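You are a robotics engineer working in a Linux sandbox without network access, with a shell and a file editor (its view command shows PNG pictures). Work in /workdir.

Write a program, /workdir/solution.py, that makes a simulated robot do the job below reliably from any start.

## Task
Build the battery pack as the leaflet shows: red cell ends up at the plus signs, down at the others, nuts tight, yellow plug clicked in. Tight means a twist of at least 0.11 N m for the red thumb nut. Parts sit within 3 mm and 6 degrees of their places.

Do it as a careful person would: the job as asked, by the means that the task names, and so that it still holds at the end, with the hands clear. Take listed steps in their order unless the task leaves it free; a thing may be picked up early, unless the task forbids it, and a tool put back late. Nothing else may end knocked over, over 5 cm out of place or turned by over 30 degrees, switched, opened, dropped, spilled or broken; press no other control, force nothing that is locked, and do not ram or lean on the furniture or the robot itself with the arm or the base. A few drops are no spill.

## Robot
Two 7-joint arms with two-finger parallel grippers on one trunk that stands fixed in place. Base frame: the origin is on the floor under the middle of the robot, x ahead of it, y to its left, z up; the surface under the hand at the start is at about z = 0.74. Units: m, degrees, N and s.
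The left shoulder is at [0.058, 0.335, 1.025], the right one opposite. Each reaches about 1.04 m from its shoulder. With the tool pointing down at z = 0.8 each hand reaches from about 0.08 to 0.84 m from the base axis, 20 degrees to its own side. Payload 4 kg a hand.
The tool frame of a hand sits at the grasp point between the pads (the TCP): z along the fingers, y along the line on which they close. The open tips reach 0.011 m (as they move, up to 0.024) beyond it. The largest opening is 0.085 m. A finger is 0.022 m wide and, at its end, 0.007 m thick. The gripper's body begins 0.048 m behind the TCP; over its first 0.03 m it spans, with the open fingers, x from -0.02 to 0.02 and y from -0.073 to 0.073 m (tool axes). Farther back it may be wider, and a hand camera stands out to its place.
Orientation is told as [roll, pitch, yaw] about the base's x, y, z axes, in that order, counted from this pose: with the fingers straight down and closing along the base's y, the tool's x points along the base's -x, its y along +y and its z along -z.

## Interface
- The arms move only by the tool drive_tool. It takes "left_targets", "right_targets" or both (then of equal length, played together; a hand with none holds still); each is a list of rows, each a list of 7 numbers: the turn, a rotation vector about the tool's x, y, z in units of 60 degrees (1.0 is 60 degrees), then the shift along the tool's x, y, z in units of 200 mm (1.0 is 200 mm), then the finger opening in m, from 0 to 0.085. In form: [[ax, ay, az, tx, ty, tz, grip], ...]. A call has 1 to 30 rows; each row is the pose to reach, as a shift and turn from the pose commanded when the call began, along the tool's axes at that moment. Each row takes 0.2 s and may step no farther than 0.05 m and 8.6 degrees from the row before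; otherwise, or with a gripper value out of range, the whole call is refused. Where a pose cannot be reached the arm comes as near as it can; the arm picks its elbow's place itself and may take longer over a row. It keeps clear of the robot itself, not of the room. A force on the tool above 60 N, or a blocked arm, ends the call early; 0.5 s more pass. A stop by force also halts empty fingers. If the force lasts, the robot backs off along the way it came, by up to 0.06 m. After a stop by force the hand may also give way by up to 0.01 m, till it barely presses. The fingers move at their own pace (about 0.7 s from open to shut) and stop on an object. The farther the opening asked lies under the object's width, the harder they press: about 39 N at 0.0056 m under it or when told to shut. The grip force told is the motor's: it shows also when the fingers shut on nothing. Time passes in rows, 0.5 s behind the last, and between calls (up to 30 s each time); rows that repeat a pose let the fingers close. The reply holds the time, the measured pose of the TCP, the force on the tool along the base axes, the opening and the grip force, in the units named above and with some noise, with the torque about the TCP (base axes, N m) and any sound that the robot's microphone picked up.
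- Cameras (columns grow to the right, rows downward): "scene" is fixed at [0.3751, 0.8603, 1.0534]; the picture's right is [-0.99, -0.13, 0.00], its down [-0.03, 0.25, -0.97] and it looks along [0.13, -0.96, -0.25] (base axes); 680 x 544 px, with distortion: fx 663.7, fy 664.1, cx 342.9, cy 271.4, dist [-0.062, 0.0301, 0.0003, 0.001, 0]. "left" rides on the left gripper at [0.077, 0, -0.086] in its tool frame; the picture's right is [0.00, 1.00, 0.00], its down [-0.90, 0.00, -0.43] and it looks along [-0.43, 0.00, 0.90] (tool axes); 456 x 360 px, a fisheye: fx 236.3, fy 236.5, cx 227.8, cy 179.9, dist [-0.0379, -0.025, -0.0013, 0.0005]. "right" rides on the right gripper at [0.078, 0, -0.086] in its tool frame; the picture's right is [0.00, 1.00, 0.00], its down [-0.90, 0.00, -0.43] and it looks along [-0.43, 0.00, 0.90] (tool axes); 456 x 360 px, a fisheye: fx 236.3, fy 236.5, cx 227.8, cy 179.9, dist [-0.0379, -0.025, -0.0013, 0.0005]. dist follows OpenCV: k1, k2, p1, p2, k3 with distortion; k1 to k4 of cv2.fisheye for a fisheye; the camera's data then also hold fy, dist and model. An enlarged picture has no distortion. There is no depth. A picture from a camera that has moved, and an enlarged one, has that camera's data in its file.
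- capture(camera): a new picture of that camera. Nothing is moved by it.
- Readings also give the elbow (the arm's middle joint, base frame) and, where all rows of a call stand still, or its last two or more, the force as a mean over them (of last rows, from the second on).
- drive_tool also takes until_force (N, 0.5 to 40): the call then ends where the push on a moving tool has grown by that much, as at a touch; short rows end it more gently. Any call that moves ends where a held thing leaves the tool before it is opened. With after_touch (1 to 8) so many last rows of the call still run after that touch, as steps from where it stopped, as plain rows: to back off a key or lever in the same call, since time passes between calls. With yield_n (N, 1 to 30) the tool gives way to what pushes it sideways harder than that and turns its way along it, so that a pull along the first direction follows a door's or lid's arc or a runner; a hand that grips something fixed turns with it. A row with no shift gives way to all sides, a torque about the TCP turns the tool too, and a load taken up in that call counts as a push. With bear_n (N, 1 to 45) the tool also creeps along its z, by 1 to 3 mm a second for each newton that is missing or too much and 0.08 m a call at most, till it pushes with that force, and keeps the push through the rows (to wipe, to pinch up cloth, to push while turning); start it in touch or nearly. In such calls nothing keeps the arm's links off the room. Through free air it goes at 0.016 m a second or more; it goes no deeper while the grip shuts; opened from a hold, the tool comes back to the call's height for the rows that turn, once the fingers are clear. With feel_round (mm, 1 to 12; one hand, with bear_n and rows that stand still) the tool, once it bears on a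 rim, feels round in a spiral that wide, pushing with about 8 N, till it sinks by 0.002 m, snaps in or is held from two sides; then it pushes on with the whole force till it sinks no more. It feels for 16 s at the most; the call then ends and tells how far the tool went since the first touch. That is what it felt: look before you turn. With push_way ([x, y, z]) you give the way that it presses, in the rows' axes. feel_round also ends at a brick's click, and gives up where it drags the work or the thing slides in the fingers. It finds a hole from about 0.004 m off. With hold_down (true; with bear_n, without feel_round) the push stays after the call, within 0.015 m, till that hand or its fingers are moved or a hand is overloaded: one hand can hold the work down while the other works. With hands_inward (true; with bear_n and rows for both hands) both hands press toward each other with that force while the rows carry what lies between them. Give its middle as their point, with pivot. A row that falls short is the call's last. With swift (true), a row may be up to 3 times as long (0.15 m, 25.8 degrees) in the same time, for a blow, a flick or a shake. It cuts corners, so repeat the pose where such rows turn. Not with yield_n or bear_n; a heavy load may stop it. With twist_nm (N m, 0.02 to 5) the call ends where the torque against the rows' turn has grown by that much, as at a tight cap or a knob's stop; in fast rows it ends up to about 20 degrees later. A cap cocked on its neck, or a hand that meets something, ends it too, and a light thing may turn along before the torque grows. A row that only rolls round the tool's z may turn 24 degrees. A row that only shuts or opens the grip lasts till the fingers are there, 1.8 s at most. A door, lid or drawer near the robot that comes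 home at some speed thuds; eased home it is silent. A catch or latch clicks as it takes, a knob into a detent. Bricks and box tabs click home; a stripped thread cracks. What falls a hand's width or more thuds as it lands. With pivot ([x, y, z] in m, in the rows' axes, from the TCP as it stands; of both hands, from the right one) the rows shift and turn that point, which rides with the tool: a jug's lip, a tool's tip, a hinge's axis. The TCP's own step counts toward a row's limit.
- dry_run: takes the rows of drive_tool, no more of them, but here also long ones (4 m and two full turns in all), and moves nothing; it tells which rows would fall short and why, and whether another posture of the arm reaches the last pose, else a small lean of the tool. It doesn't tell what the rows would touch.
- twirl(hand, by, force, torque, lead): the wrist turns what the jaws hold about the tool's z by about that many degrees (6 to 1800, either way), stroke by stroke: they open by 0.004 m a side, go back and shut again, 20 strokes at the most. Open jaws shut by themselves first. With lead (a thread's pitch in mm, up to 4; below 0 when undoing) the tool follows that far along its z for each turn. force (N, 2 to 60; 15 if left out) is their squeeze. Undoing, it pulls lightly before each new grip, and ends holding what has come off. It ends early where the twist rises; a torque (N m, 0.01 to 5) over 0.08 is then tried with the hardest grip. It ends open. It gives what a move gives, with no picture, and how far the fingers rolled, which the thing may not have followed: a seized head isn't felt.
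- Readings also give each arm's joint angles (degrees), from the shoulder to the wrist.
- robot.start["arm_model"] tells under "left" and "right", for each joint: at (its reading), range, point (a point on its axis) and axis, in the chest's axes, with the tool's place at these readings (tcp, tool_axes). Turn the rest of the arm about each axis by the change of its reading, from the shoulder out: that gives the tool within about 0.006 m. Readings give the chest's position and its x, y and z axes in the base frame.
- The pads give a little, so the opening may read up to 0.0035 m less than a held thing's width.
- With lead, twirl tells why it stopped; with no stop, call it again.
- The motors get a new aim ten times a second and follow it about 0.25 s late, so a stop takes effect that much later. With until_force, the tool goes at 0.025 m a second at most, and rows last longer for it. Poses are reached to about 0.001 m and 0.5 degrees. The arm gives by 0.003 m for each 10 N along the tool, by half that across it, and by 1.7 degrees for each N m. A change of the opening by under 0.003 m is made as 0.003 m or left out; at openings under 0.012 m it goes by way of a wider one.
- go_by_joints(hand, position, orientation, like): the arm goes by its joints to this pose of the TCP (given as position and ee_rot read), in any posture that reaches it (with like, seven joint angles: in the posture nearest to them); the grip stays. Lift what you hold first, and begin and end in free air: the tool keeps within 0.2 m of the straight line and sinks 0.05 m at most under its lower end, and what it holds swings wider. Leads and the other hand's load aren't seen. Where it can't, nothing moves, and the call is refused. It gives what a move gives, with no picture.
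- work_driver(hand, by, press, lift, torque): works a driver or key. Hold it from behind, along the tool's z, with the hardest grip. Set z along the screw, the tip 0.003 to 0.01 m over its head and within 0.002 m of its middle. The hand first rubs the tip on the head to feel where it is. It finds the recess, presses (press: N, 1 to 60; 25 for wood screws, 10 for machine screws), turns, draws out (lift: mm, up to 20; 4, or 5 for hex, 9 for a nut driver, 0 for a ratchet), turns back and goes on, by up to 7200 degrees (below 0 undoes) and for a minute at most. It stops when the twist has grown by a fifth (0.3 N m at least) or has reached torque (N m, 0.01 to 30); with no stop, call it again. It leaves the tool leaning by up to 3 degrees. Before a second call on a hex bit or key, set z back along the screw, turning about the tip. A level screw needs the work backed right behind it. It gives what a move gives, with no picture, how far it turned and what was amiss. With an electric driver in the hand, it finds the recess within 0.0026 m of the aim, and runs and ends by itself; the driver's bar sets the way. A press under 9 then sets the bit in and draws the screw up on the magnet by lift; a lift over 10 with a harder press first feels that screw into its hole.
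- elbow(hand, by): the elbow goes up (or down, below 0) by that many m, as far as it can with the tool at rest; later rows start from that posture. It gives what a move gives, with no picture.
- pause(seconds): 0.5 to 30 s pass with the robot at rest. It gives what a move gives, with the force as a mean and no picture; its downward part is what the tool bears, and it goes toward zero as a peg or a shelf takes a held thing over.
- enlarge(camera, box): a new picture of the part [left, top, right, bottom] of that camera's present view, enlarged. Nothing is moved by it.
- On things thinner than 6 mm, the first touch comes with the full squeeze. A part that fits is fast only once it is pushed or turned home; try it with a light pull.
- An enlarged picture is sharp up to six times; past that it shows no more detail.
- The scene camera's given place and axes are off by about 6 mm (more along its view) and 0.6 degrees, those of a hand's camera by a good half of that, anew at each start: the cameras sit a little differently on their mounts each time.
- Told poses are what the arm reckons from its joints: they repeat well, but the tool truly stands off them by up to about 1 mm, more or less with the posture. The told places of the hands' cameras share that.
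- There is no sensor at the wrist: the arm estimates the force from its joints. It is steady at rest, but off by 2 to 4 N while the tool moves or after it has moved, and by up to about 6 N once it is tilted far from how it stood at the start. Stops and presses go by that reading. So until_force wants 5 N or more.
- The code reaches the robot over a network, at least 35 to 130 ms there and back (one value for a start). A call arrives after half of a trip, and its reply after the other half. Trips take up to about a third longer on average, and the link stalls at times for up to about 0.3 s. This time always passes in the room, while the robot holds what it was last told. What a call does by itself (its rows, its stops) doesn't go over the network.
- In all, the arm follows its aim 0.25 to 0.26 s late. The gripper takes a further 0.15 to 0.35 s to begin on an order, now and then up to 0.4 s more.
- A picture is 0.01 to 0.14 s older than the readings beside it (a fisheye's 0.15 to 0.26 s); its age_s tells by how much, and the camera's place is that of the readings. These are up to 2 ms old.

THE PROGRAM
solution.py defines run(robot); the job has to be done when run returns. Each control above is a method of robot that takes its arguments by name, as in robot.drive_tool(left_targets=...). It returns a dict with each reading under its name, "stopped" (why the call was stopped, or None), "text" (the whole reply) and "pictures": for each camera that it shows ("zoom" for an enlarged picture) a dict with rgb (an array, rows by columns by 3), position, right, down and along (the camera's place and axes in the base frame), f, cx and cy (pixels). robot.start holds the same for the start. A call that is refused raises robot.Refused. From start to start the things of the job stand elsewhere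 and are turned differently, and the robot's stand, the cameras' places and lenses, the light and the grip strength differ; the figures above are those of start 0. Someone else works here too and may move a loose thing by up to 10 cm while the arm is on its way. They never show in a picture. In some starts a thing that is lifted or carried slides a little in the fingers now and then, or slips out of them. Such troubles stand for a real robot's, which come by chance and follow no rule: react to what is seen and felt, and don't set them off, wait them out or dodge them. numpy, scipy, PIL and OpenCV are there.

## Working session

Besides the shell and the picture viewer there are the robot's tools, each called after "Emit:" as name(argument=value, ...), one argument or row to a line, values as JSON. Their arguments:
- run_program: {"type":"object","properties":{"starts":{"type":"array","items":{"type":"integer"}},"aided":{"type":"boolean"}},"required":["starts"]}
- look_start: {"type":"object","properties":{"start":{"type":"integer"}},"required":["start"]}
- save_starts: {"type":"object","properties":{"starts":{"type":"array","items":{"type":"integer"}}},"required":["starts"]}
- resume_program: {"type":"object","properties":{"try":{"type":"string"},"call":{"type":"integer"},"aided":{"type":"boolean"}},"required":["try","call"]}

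Start 0 reads:
t: 0.0
left_position: [0.5417, 0.3164, 0.9859]
left_ee_rot: [0.0, 0.0, 0.0]
left_contact_force: [0.0, 0.0, 0.0]
left_torque: [0.0, 0.0, 0.0]
left_opening: 0.0853
left_grip_force: 0.1
left_joint angles: [-21.3, 31.1, -37.2, 82.7, 19.1, 72.6, 162.4]
left_elbow: [0.257, 0.4139, 1.3871]
right_position: [0.5141, -0.1763, 0.9975]
right_ee_rot: [0.0, 0.0, -0.1]
right_contact_force: [0.0, 0.0, 0.0]
right_torque: [0.0, 0.0, 0.0]
right_opening: 0.0853
right_grip_force: 0.0
right_joint angles: [-9.6, 33.1, -47.8, 81.5, 24.7, 76.1, 140.5]
right_elbow: [0.2811, -0.375, 1.3801]
chest position: [0.0, -0.0, 1.0248]
chest axes: [[1.0, -0.0003, 0.0], [0.0003, 1.0, 0.0], [0.0, 0.0, 1.0]]
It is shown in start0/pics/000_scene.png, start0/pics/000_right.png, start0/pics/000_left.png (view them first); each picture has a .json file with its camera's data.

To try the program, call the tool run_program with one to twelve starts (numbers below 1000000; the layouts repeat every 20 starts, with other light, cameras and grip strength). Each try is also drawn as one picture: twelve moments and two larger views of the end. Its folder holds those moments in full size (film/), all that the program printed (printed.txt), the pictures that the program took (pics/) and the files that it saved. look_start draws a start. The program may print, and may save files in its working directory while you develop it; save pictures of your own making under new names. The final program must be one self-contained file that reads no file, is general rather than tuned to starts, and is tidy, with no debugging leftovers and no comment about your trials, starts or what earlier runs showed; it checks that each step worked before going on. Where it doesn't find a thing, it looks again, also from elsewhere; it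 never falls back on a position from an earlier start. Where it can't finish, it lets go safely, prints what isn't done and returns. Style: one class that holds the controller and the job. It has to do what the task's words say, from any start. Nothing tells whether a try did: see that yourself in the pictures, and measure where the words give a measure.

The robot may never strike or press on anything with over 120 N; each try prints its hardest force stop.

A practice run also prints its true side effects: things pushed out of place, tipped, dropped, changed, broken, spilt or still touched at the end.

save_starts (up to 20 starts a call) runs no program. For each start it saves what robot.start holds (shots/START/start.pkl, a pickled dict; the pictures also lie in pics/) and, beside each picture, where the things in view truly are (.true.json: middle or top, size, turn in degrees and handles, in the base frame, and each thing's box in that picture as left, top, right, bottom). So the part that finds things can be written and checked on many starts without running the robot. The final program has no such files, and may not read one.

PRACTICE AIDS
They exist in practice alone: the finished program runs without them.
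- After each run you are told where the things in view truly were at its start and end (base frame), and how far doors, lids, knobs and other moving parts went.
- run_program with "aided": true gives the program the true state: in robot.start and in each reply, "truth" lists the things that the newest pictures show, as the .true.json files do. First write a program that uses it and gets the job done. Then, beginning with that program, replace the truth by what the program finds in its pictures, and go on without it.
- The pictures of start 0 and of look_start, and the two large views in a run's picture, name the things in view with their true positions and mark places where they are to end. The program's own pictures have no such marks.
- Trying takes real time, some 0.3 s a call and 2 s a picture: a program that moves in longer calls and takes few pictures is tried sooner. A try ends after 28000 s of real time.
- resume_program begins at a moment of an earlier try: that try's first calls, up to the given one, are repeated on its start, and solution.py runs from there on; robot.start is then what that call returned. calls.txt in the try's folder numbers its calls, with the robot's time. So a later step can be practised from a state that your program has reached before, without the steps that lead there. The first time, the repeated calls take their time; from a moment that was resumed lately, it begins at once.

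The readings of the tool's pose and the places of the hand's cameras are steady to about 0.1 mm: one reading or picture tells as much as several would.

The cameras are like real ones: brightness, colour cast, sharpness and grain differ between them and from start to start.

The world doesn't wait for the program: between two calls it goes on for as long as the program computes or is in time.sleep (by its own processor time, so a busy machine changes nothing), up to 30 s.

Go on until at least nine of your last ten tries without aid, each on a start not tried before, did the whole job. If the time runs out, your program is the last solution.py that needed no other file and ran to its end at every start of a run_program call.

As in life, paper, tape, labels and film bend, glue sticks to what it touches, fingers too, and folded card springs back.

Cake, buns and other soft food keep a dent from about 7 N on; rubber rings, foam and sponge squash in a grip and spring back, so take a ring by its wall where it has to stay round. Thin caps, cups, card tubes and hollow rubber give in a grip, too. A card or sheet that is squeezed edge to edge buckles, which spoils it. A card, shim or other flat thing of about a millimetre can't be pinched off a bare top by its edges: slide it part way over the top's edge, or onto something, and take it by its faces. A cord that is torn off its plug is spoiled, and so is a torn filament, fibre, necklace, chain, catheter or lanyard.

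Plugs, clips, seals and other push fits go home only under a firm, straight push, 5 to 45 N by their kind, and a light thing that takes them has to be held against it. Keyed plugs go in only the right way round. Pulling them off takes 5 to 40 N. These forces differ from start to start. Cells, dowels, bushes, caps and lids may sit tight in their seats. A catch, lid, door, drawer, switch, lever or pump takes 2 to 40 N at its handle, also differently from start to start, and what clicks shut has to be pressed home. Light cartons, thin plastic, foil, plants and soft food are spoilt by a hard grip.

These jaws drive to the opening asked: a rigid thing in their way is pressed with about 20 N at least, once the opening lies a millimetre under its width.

```bash
cd /workdir; ls -laR . | head -50; cat start0/pics/*.json; nproc; python3 -c "import cv2, scipy, numpy; print(cv2.__version__, scipy.__version__, numpy.__version__)"
```

```text
.:
total 16
drwxr-xr-x  4 agent agent 4096 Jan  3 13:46 .
drwxr-xr-x 22 root  root  4096 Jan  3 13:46 ..
drwxr-xr-x  2 agent agent 4096 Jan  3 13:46 pics
drwxr-xr-x  3 agent agent 4096 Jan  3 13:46 start0

./pics:
total 8
drwxr-xr-x 2 agent agent 4096 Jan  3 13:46 .
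drwxr-xr-x 4 agent agent 4096 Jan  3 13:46 ..

./start0:
total 12
drwxr-xr-x 3 agent agent 4096 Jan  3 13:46 .
drwxr-xr-x 4 agent agent 4096 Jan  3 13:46 ..
drwxr-xr-x 2 agent agent 4096 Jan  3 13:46 pics

./start0/pics:
total 1028
drwxr-xr-x 2 agent agent   4096 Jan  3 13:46 .
drwxr-xr-x 3 agent agent   4096 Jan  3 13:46 ..
-rw-r--r-- 1 agent agent    272 Jan  1  1970 000_left.json
-rw-r--r-- 1 agent agent 240180 Jan  1  1970 000_left.png
-rw-r--r-- 1 agent agent    274 Jan  1  1970 000_right.json
-rw-r--r-- 1 agent agent 231714 Jan  1  1970 000_right.png
-rw-r--r-- 1 agent agent    273 Jan  1  1970 000_scene.json
-rw-r--r-- 1 agent agent 552988 Jan  1  1970 000_scene.png
{"position": [0.4659, 0.3165, 1.073], "right": [0.0006, 1.0, 0.0003], "down": [0.9031, -0.0007, 0.4294], "along": [0.4294, -0.0001, -0.9031], "f": 236.3, "cx": 227.8, "cy": 179.9, "fy": 236.5, "dist": [-0.0379, -0.025, -0.0013, 0.0005], "model": "fisheye", "age_s": 0.244}{"position": [0.4376, -0.1761, 1.0835], "right": [0.0016, 1.0, 0.0007], "down": [0.9029, -0.0017, 0.4299], "along": [0.4299, -0.0001, -0.9029], "f": 236.3, "cx": 227.8, "cy": 179.9, "fy": 236.5, "dist": [-0.0379, -0.025, -0.0013, 0.0005], "model": "fisheye", "age_s": 0.231}{"position": [0.3751, 0.8603, 1.0534], "right": [-0.9915, -0.1303, 0.0], "down": [-0.0332, 0.2527, -0.967], "along": [0.126, -0.9587, -0.2549], "f": 663.7, "cx": 342.9, "cy": 271.4, "fy": 664.1, "dist": [-0.062, 0.0301, 0.0003, 0.001, 0], "model": "radial", "age_s": 0.101}2
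4.12.0 1.16.1 2.3.5
```

View /workdir/start0/pics/000_scene.png

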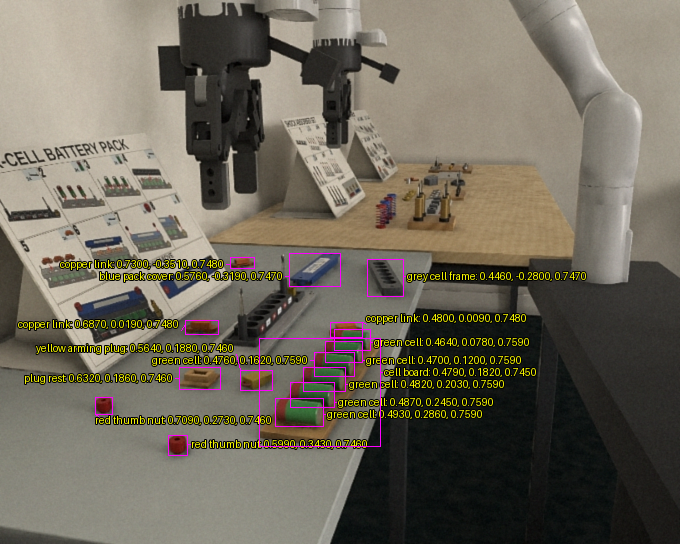

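View /workdir/start0/pics/000_right.png

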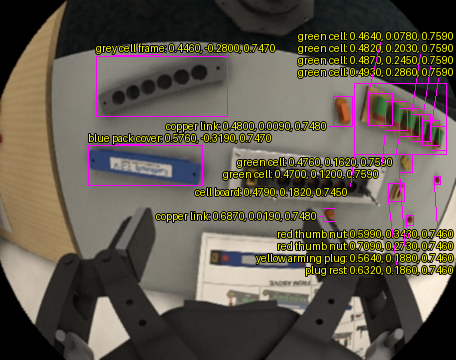

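View /workdir/start0/pics/000_left.png

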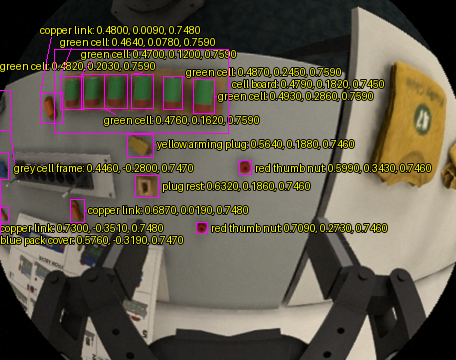

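Emit:
save_starts(
  starts=[0,1,2,3,4,5,6,7,8,9,10,11,12,13,14,15,16,17,18,19],
)

```text
shots/0: start.pkl, pics/000_scene.true.json, pics/000_right.true.json, pics/000_left.true.json
shots/1: start.pkl, pics/000_scene.true.json, pics/000_right.true.json, pics/000_left.true.json
shots/2: start.pkl, pics/000_scene.true.json, pics/000_right.true.json, pics/000_left.true.json
shots/3: start.pkl, pics/000_scene.true.json, pics/000_right.true.json, pics/000_left.true.json
shots/4: start.pkl, pics/000_scene.true.json, pics/000_right.true.json, pics/000_left.true.json
shots/5: start.pkl, pics/000_scene.true.json, pics/000_right.true.json, pics/000_left.true.json
shots/6: start.pkl, pics/000_scene.true.json, pics/000_right.true.json, pics/000_left.true.json
shots/7: start.pkl, pics/000_scene.true.json, pics/000_right.true.json, pics/000_left.true.json
shots/8: start.pkl, pics/000_scene.true.json, pics/000_right.true.json, pics/000_left.true.json
shots/9: start.pkl, pics/000_scene.true.json, pics/000_right.true.json, pics/000_left.true.json
shots/10: start.pkl, pics/000_scene.true.json, pics/000_right.true.json, pics/000_left.true.json
shots/11: start.pkl, pics/000_scene.true.json, pics/000_right.true.json, pics/000_left.true.json
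shots/12: start.pkl, pics/000_scene.true.json, pics/000_right.true.json, pics/000_left.true.json
shots/13: start.pkl, pics/000_scene.true.json, pics/000_right.true.json, pics/000_left.true.json
shots/14: start.pkl, pics/000_scene.true.json, pics/000_right.true.json, pics/000_left.true.json
shots/15: start.pkl, pics/000_scene.true.json, pics/000_right.true.json, pics/000_left.true.json
shots/16: start.pkl, pics/000_scene.true.json, pics/000_right.true.json, pics/000_left.true.json
shots/17: start.pkl, pics/000_scene.true.json, pics/000_right.true.json, pics/000_left.true.json
shots/18: start.pkl, pics/000_scene.true.json, pics/000_right.true.json, pics/000_left.true.json
shots/19: start.pkl, pics/000_scene.true.json, pics/000_right.true.json, pics/000_left.true.json
```

```bash
cd /workdir; ls -R shots/0; cat shots/0/pics/000_scene.true.json; echo; cat shots/0/pics/000_right.true.json; python3 -c "
import pickle
s=pickle.load(open('shots/0/start.pkl','rb'))
for k,v in s.items():
    if k=='pictures':
        for c,p in v.items(): print(c,{a:(b if a!='rgb' else b.shape) for a,b in p.items()})
    else: print(k,repr(v))
"
```

```text
shots/0:
pics
start.pkl

shots/0/pics:
000_left.json
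000_left.png
000_left.true.json
000_right.json
000_right.png
000_right.true.json
000_scene.json
000_scene.png
000_scene.true.json
{"time_s": 0.0, "things": [{"name": "green cell", "centre": [0.493, 0.286, 0.759], "size": [0.023, 0.022, 0.043], "yaw": -98.0, "tilt": 90, "foot_top_z": [0.748, 0.77], "box": [275, 398, 323, 426]}, {"name": "green cell", "centre": [0.487, 0.245, 0.759], "size": [0.023, 0.022, 0.043], "yaw": -98.0, "tilt": 90, "foot_top_z": [0.748, 0.77], "box": [290, 382, 334, 407]}, {"name": "green cell", "centre": [0.482, 0.203, 0.759], "size": [0.023, 0.022, 0.043], "yaw": -98.0, "tilt": 90, "foot_top_z": [0.748, 0.77], "box": [303, 367, 345, 391]}, {"name": "green cell", "centre": [0.476, 0.162, 0.759], "size": [0.023, 0.022, 0.043], "yaw": -98.0, "tilt": 90, "foot_top_z": [0.748, 0.77], "box": [314, 352, 354, 376]}, {"name": "green cell", "centre": [0.47, 0.12, 0.759], "size": [0.023, 0.022, 0.043], "yaw": -98.0, "tilt": 90, "foot_top_z": [0.748, 0.77], "box": [325, 341, 362, 362]}, {"name": "green cell", "centre": [0.464, 0.078, 0.759], "size": [0.023, 0.022, 0.043], "yaw": -98.0, "tilt": 90, "foot_top_z": [0.748, 0.77], "box": [334, 329, 370, 350]}, {"name": "grey cell frame", "centre": [0.446, -0.28, 0.747], "size": [0.202, 0.036, 0.014], "yaw": -78.0, "tilt": 0, "foot_top_z": [0.74, 0.754], "box": [367, 259, 403, 296]}, {"name": "copper link", "centre": [0.687, 0.019, 0.748], "size": [0.047, 0.021, 0.015], "yaw": 4.0, "tilt": 0, "foot_top_z": [0.74, 0.755], "box": [185, 320, 218, 334]}, {"name": "copper link", "centre": [0.73, -0.351, 0.748], "size": [0.047, 0.021, 0.015], "yaw": 39.0, "tilt": 0, "foot_top_z": [0.74, 0.755], "box": [230, 257, 254, 268]}, {"name": "copper link", "centre": [0.48, 0.009, 0.748], "size": [0.047, 0.021, 0.015], "yaw": 22.0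, "tilt": 0, "foot_top_z": [0.74, 0.755], "box": [330, 322, 362, 337]}, {"name": "blue pack cover", "centre": [0.576, -0.319, 0.747], "size": [0.202, 0.036, 0.014], "yaw": -99.0, "tilt": 0, "foot_top_z": [0.74, 0.754], "box": [289, 253, 340, 286]}, {"name": "red thumb nut", "centre": [0.599, 0.343, 0.746], "size": [0.016, 0.015, 0.013], "yaw": 83.0, "tilt": 0, "foot_top_z": [0.74, 0.753], "box": [168, 435, 187, 455]}, {"name": "red thumb nut", "centre": [0.709, 0.273, 0.746], "size": [0.016, 0.015, 0.013], "yaw": 20.0, "tilt": 0, "foot_top_z": [0.74, 0.753], "box": [95, 397, 112, 414]}, {"name": "yellow arming plug", "centre": [0.564, 0.188, 0.746], "size": [0.012, 0.02, 0.04], "yaw": -127.0, "tilt": 90, "foot_top_z": [0.74, 0.752], "box": [240, 370, 272, 390]}, {"name": "cell board", "centre": [0.479, 0.182, 0.745], "size": [0.264, 0.064, 0.01], "yaw": -98.0, "tilt": 0, "foot_top_z": [0.74, 0.75], "box": [259, 338, 380, 446]}, {"name": "plug rest", "centre": [0.632, 0.186, 0.746], "size": [0.036, 0.036, 0.012], "yaw": -95.0, "tilt": 0, "foot_top_z": [0.74, 0.752], "box": [179, 367, 220, 389]}]}
{"time_s": 0.0, "things": [{"name": "green cell", "centre": [0.493, 0.286, 0.759], "size": [0.023, 0.022, 0.043], "yaw": -98.0, "tilt": 90, "foot_top_z": [0.748, 0.77], "box": [431, 126, 446, 150]}, {"name": "green cell", "centre": [0.487, 0.245, 0.759], "size": [0.023, 0.022, 0.043], "yaw": -98.0, "tilt": 90, "foot_top_z": [0.748, 0.77], "box": [422, 120, 439, 145]}, {"name": "green cell", "centre": [0.482, 0.203, 0.759], "size": [0.023, 0.022, 0.043], "yaw": -98.0, "tilt": 90, "foot_top_z": [0.748, 0.77], "box": [411, 114, 430, 141]}, {"name": "green cell", "centre": [0.476, 0.162, 0.759], "size": [0.023, 0.022, 0.043], "yaw": -98.0, "tilt": 90, "foot_top_z": [0.748, 0.77], "box":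 [399, 108, 419, 136]}, {"name": "green cell", "centre": [0.47, 0.12, 0.759], "size": [0.023, 0.022, 0.043], "yaw": -98.0, "tilt": 90, "foot_top_z": [0.748, 0.77], "box": [385, 101, 407, 130]}, {"name": "green cell", "centre": [0.464, 0.078, 0.759], "size": [0.023, 0.022, 0.043], "yaw": -98.0, "tilt": 90, "foot_top_z": [0.748, 0.77], "box": [368, 93, 392, 125]}, {"name": "grey cell frame", "centre": [0.446, -0.28, 0.747], "size": [0.202, 0.036, 0.014], "yaw": -78.0, "tilt": 0, "foot_top_z": [0.74, 0.754], "box": [96, 56, 227, 116]}, {"name": "copper link", "centre": [0.687, 0.019, 0.748], "size": [0.047, 0.021, 0.015], "yaw": 4.0, "tilt": 0, "foot_top_z": [0.74, 0.755], "box": [323, 208, 335, 221]}, {"name": "copper link", "centre": [0.73, -0.351, 0.748], "size": [0.047, 0.021, 0.015], "yaw": 39.0, "tilt": 0, "foot_top_z": [0.74, 0.755]}, {"name": "copper link", "centre": [0.48, 0.009, 0.748], "size": [0.047, 0.021, 0.015], "yaw": 22.0, "tilt": 0, "foot_top_z": [0.74, 0.755], "box": [333, 96, 352, 126]}, {"name": "blue pack cover", "centre": [0.576, -0.319, 0.747], "size": [0.202, 0.036, 0.014], "yaw": -99.0, "tilt": 0, "foot_top_z": [0.74, 0.754], "box": [88, 145, 202, 185]}, {"name": "red thumb nut", "centre": [0.599, 0.343, 0.746], "size": [0.016, 0.015, 0.013], "yaw": 83.0, "tilt": 0, "foot_top_z": [0.74, 0.753], "box": [434, 176, 440, 184]}, {"name": "red thumb nut", "centre": [0.709, 0.273, 0.746], "size": [0.016, 0.015, 0.013], "yaw": 20.0, "tilt": 0, "foot_top_z": [0.74, 0.753], "box": [406, 215, 413, 225]}, {"name": "yellow arming plug", "centre": [0.564, 0.188, 0.746], "size": [0.012, 0.02, 0.04], "yaw": -127.0, "tilt": 90, "foot_top_z": [0.74, 0.752], "box": [399, 154, 412, 172]}, {"name": "cell board", "centre": [0.479, 0.182, 0.745], "size": [0.264, 0.064, 0.01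], "yaw": -98.0, "tilt": 0, "foot_top_z": [0.74, 0.75], "box": [354, 83, 446, 154]}, {"name": "plug rest", "centre": [0.632, 0.186, 0.746], "size": [0.036, 0.036, 0.012], "yaw": -95.0, "tilt": 0, "foot_top_z": [0.74, 0.752], "box": [388, 183, 404, 201]}]}stopped None
text 't: 0.0\nleft_position: [0.5417, 0.3164, 0.9859]\nleft_ee_rot: [0.0, 0.0, 0.0]\nleft_contact_force: [0.0, 0.0, 0.0]\nleft_torque: [0.0, 0.0, 0.0]\nleft_opening: 0.0853\nleft_grip_force: 0.1\nleft_joint angles: [-21.3, 31.1, -37.2, 82.7, 19.1, 72.6, 162.4]\nleft_elbow: [0.257, 0.4139, 1.3871]\nright_position: [0.5141, -0.1763, 0.9975]\nright_ee_rot: [0.0, 0.0, -0.1]\nright_contact_force: [0.0, 0.0, 0.0]\nright_torque: [0.0, 0.0, 0.0]\nright_opening: 0.0853\nright_grip_force: 0.0\nright_joint angles: [-9.6, 33.1, -47.8, 81.5, 24.7, 76.1, 140.5]\nright_elbow: [0.2811, -0.375, 1.3801]\nchest position: [0.0, -0.0, 1.0248]\nchest axes: [[1.0, -0.0003, 0.0], [0.0003, 1.0, 0.0], [0.0, 0.0, 1.0]]'
t 0.0
left_position [0.5417, 0.3164, 0.9859]
left_ee_rot [0.0, 0.0, 0.0]
left_contact_force [0.0, 0.0, 0.0]
left_torque [0.0, 0.0, 0.0]
left_opening 0.0853
left_grip_force 0.1
left_joint angles [-21.3, 31.1, -37.2, 82.7, 19.1, 72.6, 162.4]
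left_elbow [0.257, 0.4139, 1.3871]
right_position [0.5141, -0.1763, 0.9975]
right_ee_rot [0.0, 0.0, -0.1]
right_contact_force [0.0, 0.0, 0.0]
right_torque [0.0, 0.0, 0.0]
right_opening 0.0853
right_grip_force 0.0
right_joint angles [-9.6, 33.1, -47.8, 81.5, 24.7, 76.1, 140.5]
right_elbow [0.2811, -0.375, 1.3801]
chest position [0.0, -0.0, 1.0248]
chest axes [[1.0, -0.0003, 0.0], [0.0003, 1.0, 0.0], [0.0, 0.0, 1.0]]
scene {'position': array([0.3751, 0.8603, 1.0534]), 'right': array([-0.9915, -0.1303,  0.    ]), 'down': array([-0.0332,  0.2527, -0.967 ]), 'along': array([ 0.126 , -0.9587, -0.2549]), 'f': 663.7, 'cx': 342.9, 'cy': 271.4, 'fy': 664.1, 'dist': array([-0.062 ,  0.0301,  0.0003,  0.001 ,  0.    ]), 'model': 'radial', 'age_s': 0.101, 'rgb': (544, 680, 3)}
right {'position': array([ 0.4376, -0.1761,  1.0835]), 'right': array([1.6e-03, 1.0e+00, 7.0e-04]), 'down': array([ 0.9029, -0.0017,  0.4299]), 'along': array([ 4.299e-01, -1.000e-04, -9.029e-01]), 'f': 236.3, 'cx': 227.8, 'cy': 179.9, 'fy': 236.5, 'dist': array([-0.0379, -0.025 , -0.0013,  0.0005]), 'model': 'fisheye', 'age_s': 0.231, 'rgb': (360, 456, 3)}
left {'position': array([0.4659, 0.3165, 1.073 ]), 'right': array([6.e-04, 1.e+00, 3.e-04]), 'down': array([ 9.031e-01, -7.000e-04,  4.294e-01]), 'along': array([ 4.294e-01, -1.000e-04, -9.031e-01]), 'f': 236.3, 'cx': 227.8, 'cy': 179.9, 'fy': 236.5, 'dist': array([-0.0379, -0.025 , -0.0013,  0.0005]), 'model': 'fisheye', 'age_s': 0.244, 'rgb': (360, 456, 3)}
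arm_model {'left': {'at': [-21.26, 31.05, -37.16, 82.68, 19.06, 72.63, 162.35], 'range': [[-175.0, 175.0], [-126.0, 126.0], [-175.0, 175.0], [2.0, 145.0], [-175.0, 175.0], [-117.0, 117.0], [-175.0, 175.0]], 'point': [[0.06, 0.33, -0.1284], [0.0581, 0.335, 0.0], [0.1569, 0.3803, 0.1802], [0.2568, 0.4137, 0.3624], [0.4451, 0.3476, 0.3022], [0.5414, 0.3168, 0.2706], [0.5414, 0.3167, 0.1031]], 'axis': [[0.0, 0.0, -1.0], [-0.3627, 0.9319, 0.0], [0.4807, 0.1871, 0.8567], [0.1933, 0.9304, -0.3116], [0.9096, -0.2889, -0.2985], [0.3028, 0.9531, 0.0001], [0.0, 0.0001, -1.0]], 'slides': [False, False, False, False, False, False, False], 'tcp': [0.5414, 0.3167, -0.0389], 'tool_axes': [[-1.0, -0.0004, 0.0], [-0.0004, 1.0, 0.0001], [0.0, 0.0001, -1.0]]}, 'right': {'at': [-9.63, 33.13, -47.84, 81.51, 24.66, 76.12, 140.55], 'range': [[-175.0, 175.0], [-126.0, 126.0], [-175.0, 175.0], [2.0, 145.0], [-175.0, 175.0], [-117.0, 117.0], [-175.0, 175.0]], 'point': [[0.06, -0.33, -0.1284], [0.0591, -0.3353, 0.0], [0.1714, -0.3608, 0.1762], [0.2816, -0.3752, 0.3549], [0.4348, -0.2418, 0.3076], [0.5142, -0.1764, 0.2823], [0.5141, -0.1762, 0.1149]], 'axis': [[0.0, 0.0, 1.0], [0.1672, 0.9859, 0.0], [-0.5389, 0.0914, -0.8374], [-0.4997, 0.7656, 0.4052], [-0.7503, -0.6163, 0.2392], [-0.6347, 0.7727, 0.0001], [-0.0004, -0.0005, 1.0]], 'slides': [False, False, False, False, False, False, False], 'tcp': [0.5142, -0.1761, -0.0272], 'tool_axes': [[-1.0, 0.001, -0.0004], [0.001, 1.0, 0.0005], [0.0004, 0.0005, -1.0]]}}
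```

```bash
cd /workdir; mkdir -p dev; cat > dev/mont.py <<'E'
import sys, cv2, numpy as np
def mont(files, cols, out, scale=1.0):
    ims=[cv2.imread(f) if isinstance(f,str) else f for f in files]
    ims=[cv2.resize(i,None,fx=scale,fy=scale,interpolation=cv2.INTER_AREA if scale<1 else cv2.INTER_CUBIC) for i in ims]
    h=max(i.shape[0] for i in ims); w=max(i.shape[1] for i in ims)
    rows=(len(ims)+cols-1)//cols
    M=np.zeros((rows*h,cols*w,3),np.uint8)
    for k,i in enumerate(ims):
        M[(k//cols)*h:(k//cols)*h+i.shape[0],(k%cols)*w:(k%cols)*w+i.shape[1]]=i
    cv2.imwrite(out,M)
if __name__=='__main__':
    mont(sys.argv[4:],int(sys.argv[2]),sys.argv[1],float(sys.argv[3]))
E
python3 dev/mont.py dev/m.png 3 0.9 shots/{0,1,2,3,4,5}/pics/000_scene.png
python3 - <<'E'
import json,glob,pickle
for s in range(20):
    th={}
    st=pickle.load(open(f'/workdir/shots/{s}/start.pkl','rb'))
    for c in ['scene','left','right']:
        for t in json.load(open(f'/workdir/shots/{s}/pics/000_{c}.true.json'))['things']:
            th[(t['name'],tuple(t['centre']))]=t
    print('---',s, st['left_position'], st['right_position'], st['left_ee_rot'], st['pictures']['scene']['position'])
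    for k,t in th.items():
        if t['name']=='green cell' and s>1: continue
        print('  ',t['name'],t['centre'],t['size'] if s<2 or t['name'] in ('cell board','grey cell frame') else '',t['yaw'],t['tilt'], end=';' if s>1 else '\n')
    print(sum(1 for k in th if k[0]=='green cell'))
E
```

```text
--- 0 [0.5417, 0.3164, 0.9859] [0.5141, -0.1763, 0.9975] [0.0, 0.0, 0.0] [0.3751 0.8603 1.0534]
   green cell [0.493, 0.286, 0.759] [0.023, 0.022, 0.043] -98.0 90
   green cell [0.487, 0.245, 0.759] [0.023, 0.022, 0.043] -98.0 90
   green cell [0.482, 0.203, 0.759] [0.023, 0.022, 0.043] -98.0 90
   green cell [0.476, 0.162, 0.759] [0.023, 0.022, 0.043] -98.0 90
   green cell [0.47, 0.12, 0.759] [0.023, 0.022, 0.043] -98.0 90
   green cell [0.464, 0.078, 0.759] [0.023, 0.022, 0.043] -98.0 90
   grey cell frame [0.446, -0.28, 0.747] [0.202, 0.036, 0.014] -78.0 0
   copper link [0.687, 0.019, 0.748] [0.047, 0.021, 0.015] 4.0 0
   copper link [0.73, -0.351, 0.748] [0.047, 0.021, 0.015] 39.0 0
   copper link [0.48, 0.009, 0.748] [0.047, 0.021, 0.015] 22.0 0
   blue pack cover [0.576, -0.319, 0.747] [0.202, 0.036, 0.014] -99.0 0
   red thumb nut [0.599, 0.343, 0.746] [0.016, 0.015, 0.013] 83.0 0
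   red thumb nut [0.709, 0.273, 0.746] [0.016, 0.015, 0.013] 20.0 0
   yellow arming plug [0.564, 0.188, 0.746] [0.012, 0.02, 0.04] -127.0 90
   cell board [0.479, 0.182, 0.745] [0.264, 0.064, 0.01] -98.0 0
   plug rest [0.632, 0.186, 0.746] [0.036, 0.036, 0.012] -95.0 0
6
--- 1 [0.5057, 0.1975, 1.0394] [0.5169, -0.1691, 1.0276] [0.0, 0.0, -0.1] [0.1077 0.8305 1.2352]
   green cell [0.368, 0.306, 0.759] [0.023, 0.022, 0.043] -100.0 90
   green cell [0.36, 0.264, 0.759] [0.023, 0.022, 0.043] -100.0 90
   green cell [0.353, 0.223, 0.759] [0.023, 0.022, 0.043] -100.0 90
   green cell [0.346, 0.181, 0.759] [0.023, 0.022, 0.043] -100.0 90
   green cell [0.339, 0.14, 0.759] [0.023, 0.022, 0.043] -100.0 90
   green cell [0.331, 0.099, 0.759] [0.023, 0.022, 0.043] -100.0 90
   grey cell frame [0.312, -0.19, 0.747] [0.202, 0.036, 0.014] -106.0 0
   copper link [0.536, -0.166, 0.748] [0.047, 0.021, 0.015] 136.0 0
   copper link [0.579, -0.387, 0.748] [0.047, 0.021, 0.015] -96.0 0
   copper link [0.497, -0.413, 0.748] [0.047, 0.021, 0.015] 79.0 0
   blue pack cover [0.47, -0.273, 0.747] [0.202, 0.036, 0.014] 166.0 0
   red thumb nut [0.506, 0.365, 0.746] [0.016, 0.015, 0.013] -36.0 0
   red thumb nut [0.476, 0.285, 0.746] [0.016, 0.015, 0.013] -147.0 0
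   yellow arming plug [0.463, 0.166, 0.746] [0.012, 0.02, 0.04] -8.0 90
   plug rest [0.497, 0.209, 0.746] [0.036, 0.036, 0.012] -95.0 0
   leaflet [0.694, -0.022, 0.873] [0.42, 0.193, 0.265] -95.0 0
6
--- 2 [0.4922, 0.2301, 1.0546] [0.4348, -0.1496, 1.0731] [0.0, 0.0, 0.1] [0.017  0.7473 1.1375]
   grey cell frame [0.438, -0.092, 0.747] [0.202, 0.036, 0.014] -88.0 0;   copper link [0.609, -0.164, 0.748]  112.0 0;   copper link [0.385, -0.05, 0.748]  85.0 0;   copper link [0.621, -0.36, 0.748]  132.0 0;   blue pack cover [0.506, -0.331, 0.747]  -100.0 0;   red thumb nut [0.501, 0.281, 0.746]  167.0 0;   red thumb nut [0.657, 0.215, 0.746]  -58.0 0;   yellow arming plug [0.505, 0.189, 0.746]  79.0 90;   cell board [0.412, 0.219, 0.745] [0.264, 0.064, 0.01] -94.0 0;   plug rest [0.564, 0.182, 0.746]  -91.0 0;6
--- 3 [0.516, 0.1694, 1.0371] [0.5176, -0.3548, 0.9845] [0.0, 0.0, 0.0] [0.1697 0.7263 1.1786]
   grey cell frame [0.314, -0.425, 0.747] [0.202, 0.036, 0.014] -94.0 0;   copper link [0.479, -0.299, 0.748]  16.0 0;   copper link [0.392, -0.23, 0.748]  -27.0 0;   copper link [0.522, -0.419, 0.748]  -140.0 0;   blue pack cover [0.42, -0.475, 0.747]  98.0 0;   red thumb nut [0.586, 0.236, 0.746]  -117.0 0;   red thumb nut [0.497, 0.2, 0.746]  170.0 0;   yellow arming plug [0.62, 0.18, 0.746]  163.0 90;   plug rest [0.528, 0.116, 0.746]  -94.0 0;   cell board [0.417, 0.162, 0.745] [0.264, 0.064, 0.01] -88.0 0;6
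--- 4 [0.4718, 0.2693, 1.0239] [0.4481, -0.1052, 1.0548] [0.0, 0.0, 0.1] [0.1722 0.8926 1.2395]
   grey cell frame [0.306, -0.235, 0.747] [0.202, 0.036, 0.014] -86.0 0;   copper link [0.555, 0.13, 0.748]  165.0 0;   copper link [0.335, -0.069, 0.748]  -124.0 0;   copper link [0.489, -0.258, 0.748]  -21.0 0;   blue pack cover [0.395, -0.313, 0.747]  -86.0 0;   red thumb nut [0.525, 0.44, 0.746]  -20.0 0;   red thumb nut [0.487, 0.283, 0.746]  -123.0 0;   yellow arming plug [0.44, 0.244, 0.746]  72.0 90;   plug rest [0.484, 0.187, 0.746]  -96.0 0;   cell holder [0.451, -0.033, 0.784]  -96.0 0;6
--- 5 [0.4922, 0.2307, 0.9876] [0.5247, -0.1407, 1.0242] [0.0, -0.1, 0.1] [0.0313 0.7279 1.1459]
   grey cell frame [0.455, -0.281, 0.747] [0.202, 0.036, 0.014] -77.0 0;   copper link [0.458, -0.021, 0.748]  -110.0 0;   copper link [0.518, -0.435, 0.748]  37.0 0;   copper link [0.679, -0.359, 0.748]  13.0 0;   blue pack cover [0.563, -0.28, 0.747]  -76.0 0;   red thumb nut [0.661, 0.273, 0.746]  114.0 0;   red thumb nut [0.513, 0.223, 0.746]  130.0 0;   yellow arming plug [0.74, 0.19, 0.746]  -38.0 90;   cell board [0.442, 0.241, 0.745] [0.264, 0.064, 0.01] -89.0 0;   plug rest [0.581, 0.223, 0.746]  -88.0 0;6
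--- 6 [0.5199, 0.4138, 1.0468] [0.5359, -0.0931, 0.985] [0.0, 0.0, 0.0] [0.1985 0.9232 1.09  ]
   grey cell frame [0.502, -0.113, 0.747] [0.202, 0.036, 0.014] 119.0 0;   copper link [0.801, -0.197, 0.748]  37.0 0;   copper link [0.674, -0.064, 0.748]  -74.0 0;   copper link [0.693, -0.264, 0.748]  100.0 0;   blue pack cover [0.576, -0.322, 0.747]  114.0 0;   red thumb nut [0.537, 0.501, 0.746]  23.0 0;   red thumb nut [0.626, 0.267, 0.746]  -8.0 0;   yellow arming plug [0.624, 0.316, 0.746]  -36.0 90;   cell holder [0.584, 0.05, 0.784]  -84.0 0;   cell board [0.425, 0.304, 0.745] [0.264, 0.064, 0.01] -75.0 0;6
--- 7 [0.4945, 0.2248, 1.0424] [0.5309, -0.1142, 1.0132] [0.0, 0.0, 0.0] [0.0435 0.7885 1.1592]
   grey cell frame [0.464, -0.315, 0.747] [0.202, 0.036, 0.014] 97.0 0;   copper link [0.463, -0.093, 0.748]  -112.0 0;   copper link [0.654, 0.067, 0.748]  -37.0 0;   copper link [0.545, -0.286, 0.748]  -4.0 0;   blue pack cover [0.652, -0.27, 0.747]  -110.0 0;   red thumb nut [0.622, 0.397, 0.746]  54.0 0;   red thumb nut [0.59, 0.308, 0.746]  143.0 0;   yellow arming plug [0.611, 0.157, 0.746]  -41.0 90;   cell holder [0.579, -0.021, 0.784]  -84.0 0;   cell board [0.436, 0.262, 0.745] [0.264, 0.064, 0.01] -98.0 0;6
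--- 8 [0.42, 0.1884, 1.0746] [0.5248, -0.1401, 1.0204] [0.0, 0.0, 0.1] [0.1333 0.7261 1.2602]
   grey cell frame [0.424, -0.113, 0.747] [0.202, 0.036, 0.014] -105.0 0;   copper link [0.429, -0.272, 0.748]  4.0 0;   copper link [0.606, -0.396, 0.748]  53.0 0;   copper link [0.628, -0.083, 0.748]  22.0 0;   blue pack cover [0.423, -0.433, 0.747]  -130.0 0;   red thumb nut [0.668, 0.279, 0.746]  16.0 0;   red thumb nut [0.535, 0.2, 0.746]  -68.0 0;   yellow arming plug [0.515, 0.14, 0.746]  114.0 90;   cell holder [0.543, -0.086, 0.784]  -94.0 0;   leaflet [0.77, -0.128, 0.873]  -93.0 0;6
--- 9 [0.4724, 0.2682, 1.0663] [0.4906, -0.2346, 1.0212] [0.0, 0.0, 0.0] [0.3635 1.1804 1.2638]
   grey cell frame [0.529, -0.321, 0.747] [0.202, 0.036, 0.014] -97.0 0;   copper link [0.754, -0.235, 0.748]  -133.0 0;   copper link [0.548, -0.179, 0.748]  67.0 0;   copper link [0.739, -0.325, 0.748]  -139.0 0;   blue pack cover [0.662, -0.302, 0.747]  -102.0 0;   red thumb nut [0.824, 0.341, 0.746]  122.0 0;   red thumb nut [0.71, 0.244, 0.746]  119.0 0;   yellow arming plug [0.803, 0.136, 0.746]  -37.0 90;   cell board [0.61, 0.215, 0.745] [0.264, 0.064, 0.01] -94.0 0;   cell holder [0.713, -0.046, 0.784]  -97.0 0;6
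--- 10 [0.534, 0.3554, 0.9851] [0.3737, -0.0421, 1.0415] [0.0, 0.0, -0.1] [-0.1341  1.1218  1.3522]
   grey cell frame [0.431, -0.187, 0.747] [0.202, 0.036, 0.014] -81.0 0;   copper link [0.609, -0.355, 0.748]  2.0 0;   copper link [0.393, -0.021, 0.748]  -112.0 0;   blue pack cover [0.532, -0.269, 0.747]  -85.0 0;   red thumb nut [0.441, 0.423, 0.746]  -93.0 0;   red thumb nut [0.492, 0.328, 0.746]  -156.0 0;   yellow arming plug [0.467, 0.249, 0.746]  23.0 90;   plug rest [0.526, 0.232, 0.746]  -85.0 0;   cell board [0.382, 0.238, 0.745] [0.264, 0.064, 0.01] -80.0 0;   cell holder [0.537, 0.01, 0.784]  -85.0 0;6
--- 11 [0.4563, 0.2954, 1.0209] [0.5082, -0.1916, 1.0294] [0.0, 0.0, 0.1] [-0.0796 -1.5103  1.5428]
   grey cell frame [0.389, -0.195, 0.747] [0.202, 0.036, 0.014] -85.0 0;   copper link [0.576, -0.006, 0.748]  -47.0 0;   copper link [0.551, -0.165, 0.748]  61.0 0;   copper link [0.652, -0.343, 0.748]  147.0 0;   blue pack cover [0.488, -0.298, 0.747]  -77.0 0;   red thumb nut [0.568, 0.27, 0.746]  -175.0 0;   red thumb nut [0.436, 0.266, 0.746]  -3.0 0;   yellow arming plug [0.437, 0.218, 0.748]  173.0 101;   plug rest [0.491, 0.275, 0.746]  -86.0 0;   cell board [0.36, 0.21, 0.745] [0.264, 0.064, 0.01] -81.0 0;6
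--- 12 [0.516, 0.1702, 1.0368] [0.4924, -0.23, 1.0527] [0.0, 0.0, 0.0] [0.0195 0.633  1.1854]
   grey cell frame [0.597, -0.304, 0.747] [0.202, 0.036, 0.014] 100.0 0;   copper link [0.781, -0.265, 0.748]  142.0 0;   copper link [0.746, 0.025, 0.748]  29.0 0;   copper link [0.708, -0.326, 0.748]  73.0 0;   blue pack cover [0.832, -0.456, 0.747]  -159.0 0;   red thumb nut [0.692, 0.259, 0.746]  65.0 0;   red thumb nut [0.609, 0.262, 0.746]  -63.0 0;   yellow arming plug [0.74, 0.139, 0.746]  137.0 90;   cell board [0.542, 0.191, 0.745] [0.264, 0.064, 0.01] -85.0 0;   plug rest [0.67, 0.177, 0.746]  -85.0 0;6
--- 13 [0.4965, 0.2214, 1.0603] [0.5132, -0.1787, 1.039] [0.0, -0.1, 0.0] [0.0631 0.7886 1.1616]
   grey cell frame [0.372, -0.238, 0.747] [0.202, 0.036, 0.014] -92.0 0;   copper link [0.355, -0.419, 0.748]  -104.0 0;   copper link [0.679, -0.395, 0.748]  121.0 0;   copper link [0.599, -0.37, 0.748]  -4.0 0;   blue pack cover [0.434, -0.335, 0.747]  -88.0 0;   red thumb nut [0.486, 0.253, 0.746]  38.0 0;   red thumb nut [0.552, 0.206, 0.746]  -61.0 0;   yellow arming plug [0.577, 0.122, 0.746]  -59.0 90;   cell holder [0.49, -0.069, 0.784]  -92.0 0;   leaflet [0.724, -0.063, 0.873]  -92.0 0;6
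--- 14 [0.4258, 0.1738, 1.0829] [0.4354, -0.1477, 1.0631] [-0.1, -0.1, 0.0] [0.1465 0.7223 1.2409]
   grey cell frame [0.458, -0.303, 0.747] [0.202, 0.036, 0.014] -92.0 0;   copper link [0.492, -0.064, 0.748]  24.0 0;   copper link [0.726, -0.178, 0.748]  51.0 0;   copper link [0.53, -0.249, 0.748]  61.0 0;   blue pack cover [0.679, -0.337, 0.747]  69.0 0;   red thumb nut [0.751, 0.271, 0.746]  71.0 0;   red thumb nut [0.757, 0.176, 0.746]  61.0 0;   yellow arming plug [0.741, 0.096, 0.746]  -60.0 90;   cell board [0.558, 0.154, 0.745] [0.264, 0.064, 0.01] -92.0 0;   cell holder [0.64, -0.092, 0.784]  -96.0 0;6
--- 15 [0.4548, 0.2989, 1.0419] [0.5123, -0.1809, 1.0079] [0.1, -0.2, 0.0] [0.0533 0.7225 1.0687]
   grey cell frame [0.365, -0.09, 0.747] [0.202, 0.036, 0.014] -67.0 0;   copper link [0.568, -0.133, 0.748]  -111.0 0;   copper link [0.618, -0.408, 0.748]  6.0 0;   copper link [0.404, -0.231, 0.748]  -38.0 0;   blue pack cover [0.459, -0.392, 0.747]  -99.0 0;   red thumb nut [0.534, 0.282, 0.746]  171.0 0;   red thumb nut [0.57, 0.22, 0.746]  -120.0 0;   yellow arming plug [0.583, 0.12, 0.746]  95.0 90;   cell holder [0.497, -0.055, 0.784]  -93.0 0;   leaflet [0.731, -0.055, 0.873]  -93.0 0;6
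--- 16 [0.5202, 0.1566, 1.0278] [0.4867, -0.2423, 1.0247] [0.0, 0.0, 0.0] [-0.0017  0.8279  1.1087]
   grey cell frame [0.398, -0.275, 0.747] [0.202, 0.036, 0.014] -79.0 0;   copper link [0.451, -0.135, 0.748]  -34.0 0;   copper link [0.628, -0.039, 0.748]  142.0 0;   copper link [0.522, -0.275, 0.748]  102.0 0;   blue pack cover [0.661, -0.389, 0.747]  -139.0 0;   red thumb nut [0.659, 0.375, 0.746]  143.0 0;   red thumb nut [0.638, 0.175, 0.746]  85.0 0;   yellow arming plug [0.648, 0.094, 0.746]  -131.0 90;   plug rest [0.556, 0.149, 0.746]  -92.0 0;   cell board [0.42, 0.146, 0.745] [0.264, 0.064, 0.01] -97.0 0;6
--- 17 [0.4838, 0.2481, 1.0571] [0.5129, -0.1795, 0.9991] [0.0, -0.1, 0.0] [0.2124 0.7816 1.237 ]
   grey cell frame [0.524, -0.451, 0.747] [0.202, 0.036, 0.014] 93.0 0;   copper link [0.457, -0.121, 0.748]  -180.0 0;   copper link [0.425, -0.282, 0.748]  95.0 0;   copper link [0.423, -0.177, 0.748]  85.0 0;   blue pack cover [0.687, -0.422, 0.747]  179.0 0;   red thumb nut [0.713, 0.343, 0.746]  104.0 0;   red thumb nut [0.639, 0.254, 0.746]  116.0 0;   yellow arming plug [0.594, 0.087, 0.746]  89.0 90;   cell holder [0.585, -0.096, 0.784]  -92.0 0;   leaflet [0.783, -0.147, 0.873]  -90.0 0;6
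--- 18 [0.501, 0.2112, 1.0441] [0.5145, -0.1742, 0.9956] [0.0, -0.1, -0.1] [0.2472 0.9159 1.277 ]
   grey cell frame [0.379, -0.211, 0.747] [0.202, 0.036, 0.014] -78.0 0;   copper link [0.635, -0.408, 0.748]  45.0 0;   copper link [0.393, -0.074, 0.748]  -14.0 0;   copper link [0.646, -0.283, 0.748]  92.0 0;   blue pack cover [0.486, -0.283, 0.747]  86.0 0;   red thumb nut [0.553, 0.426, 0.746]  17.0 0;   red thumb nut [0.703, 0.231, 0.746]  9.0 0;   yellow arming plug [0.616, 0.165, 0.746]  -137.0 90;   cell holder [0.522, -0.026, 0.784]  -96.0 0;   plug rest [0.553, 0.194, 0.746]  -96.0 0;6
--- 19 [0.5376, 0.3228, 0.9884] [0.5187, -0.162, 0.9854] [0.0, -0.1, 0.0] [-0.0328  0.7528  1.2234]
   grey cell frame [0.471, -0.267, 0.747] [0.202, 0.036, 0.014] -79.0 0;   copper link [0.672, -0.386, 0.748]  -112.0 0;   copper link [0.676, -0.08, 0.748]  -45.0 0;   copper link [0.64, -0.242, 0.748]  -71.0 0;   blue pack cover [0.578, -0.241, 0.747]  -90.0 0;   red thumb nut [0.527, 0.428, 0.746]  172.0 0;   red thumb nut [0.521, 0.356, 0.746]  -17.0 0;   yellow arming plug [0.646, 0.184, 0.746]  31.0 90;   plug rest [0.562, 0.231, 0.746]  -83.0 0;   cell board [0.436, 0.215, 0.745] [0.264, 0.064, 0.01] -88.0 0;6
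```

View /workdir/dev/m.png

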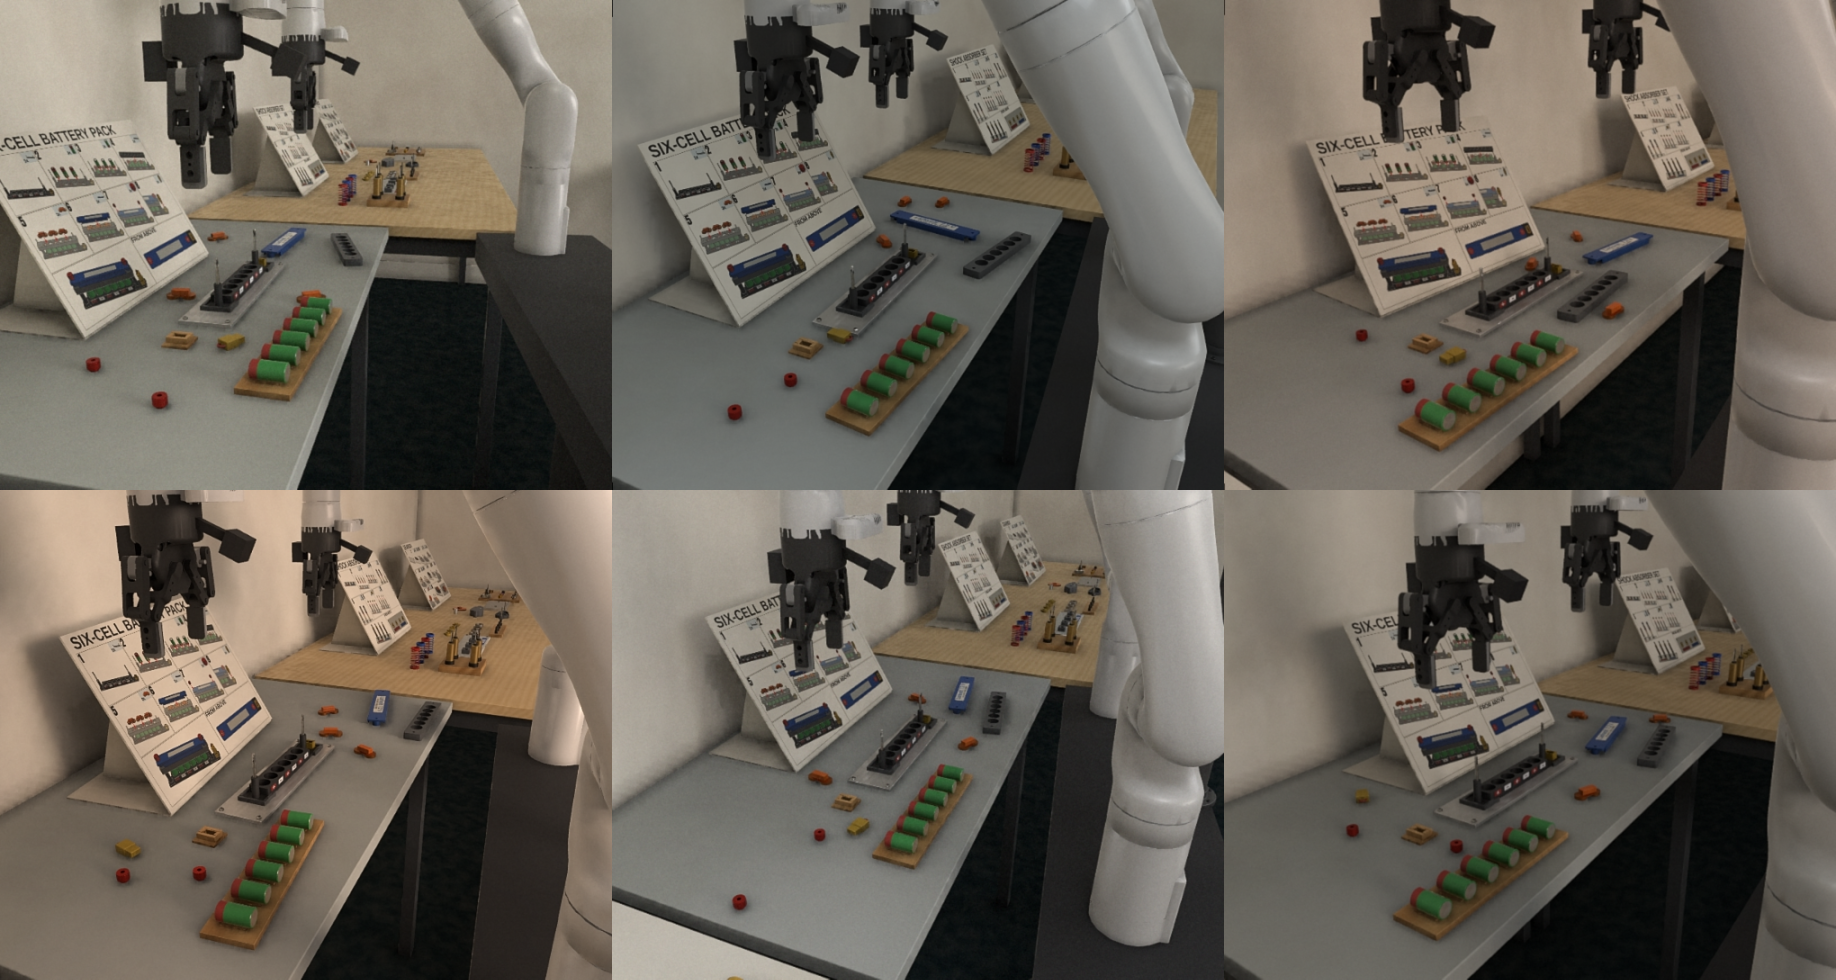

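```bash
cd /workdir; cat > dev/base.py <<'E'
import numpy as np, cv2, json, pickle
from scipy.spatial.transform import Rotation as Rot, Slerp
R0=np.diag([-1.,1.,-1.])
def rpy2R(rpy): return Rot.from_euler('xyz',rpy,degrees=True).as_matrix()@R0
def R2rpy(R): return Rot.from_matrix(R@R0).as_euler('xyz',degrees=True)
class B:
    def __init__(s,robot):
        s.r=robot; s.last=robot.start
        s.p={h:np.array(robot.start[h+'_position']) for h in('left','right')}
        s.R={h:rpy2R(robot.start[h+'_ee_rot']) for h in('left','right')}
        s.g={h:0.085 for h in('left','right')}
    def move(s,h,p=None,R=None,g=None,step=0.04,ang=8.0,hold=0,**kw):
        p=s.p[h] if p is None else np.array(p,float); R=s.R[h] if R is None else R; g=s.g[h] if g is None else g
        p0,R0_=s.p[h].copy(),s.R[h].copy()
        rv=Rot.from_matrix(R0_.T@R).as_rotvec()
        n=int(max(1,np.ceil(np.linalg.norm(p-p0)/step),np.ceil(np.degrees(np.linalg.norm(rv))/ang)))
        W=[(p0+(p-p0)*k/n,R0_@Rot.from_rotvec(rv*k/n).as_matrix()) for k in range(1,n+1)]
        W+=[W[-1]]*hold
        while W:
            w,W=W[:30],W[30:]
            rows=[list(np.degrees(Rot.from_matrix(s.R[h].T@b).as_rotvec())/60)+list(s.R[h].T@(a-s.p[h])/0.2)+[g] for a,b in w]
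            rep=s.r.drive_tool(**{h+'_targets':rows},**kw)
            s.p[h],s.R[h]=w[-1]; s.g[h]=g; s.last=rep
            if rep['stopped']:
                s.p[h]=np.array(rep[h+'_position']); s.R[h]=rpy2R(rep[h+'_ee_rot']); print('STOP',rep['stopped']); break
        return rep
E
cat dev/base.py > solution.py; cat >> solution.py <<'E'
def run(robot):
    b=B(robot)
    print(json.dumps(robot.start.get('truth')))
    rep=b.move('right',[0.45,-0.30,1.0])
    print(rep['text'],list(rep['pictures']))
    rep=b.move('left',[0.55,0.0,0.98],rpy2R([0,-35,0]))
    print(rep['text'],list(rep['pictures']))
    robot.capture(camera='left')
    for box in ([100,40,230,150],[220,40,350,150],[100,120,230,230],[220,120,350,230]):
        rep=robot.enlarge(camera='left',box=box)
        print(rep['text'],{k:(v.shape if k=='rgb' else v) for k,v in rep['pictures']['zoom'].items()})
    robot.enlarge(camera='scene',box=[0,120,240,380])
    robot.enlarge(camera='scene',box=[190,240,330,370])
E
```

```text
(no output)
```

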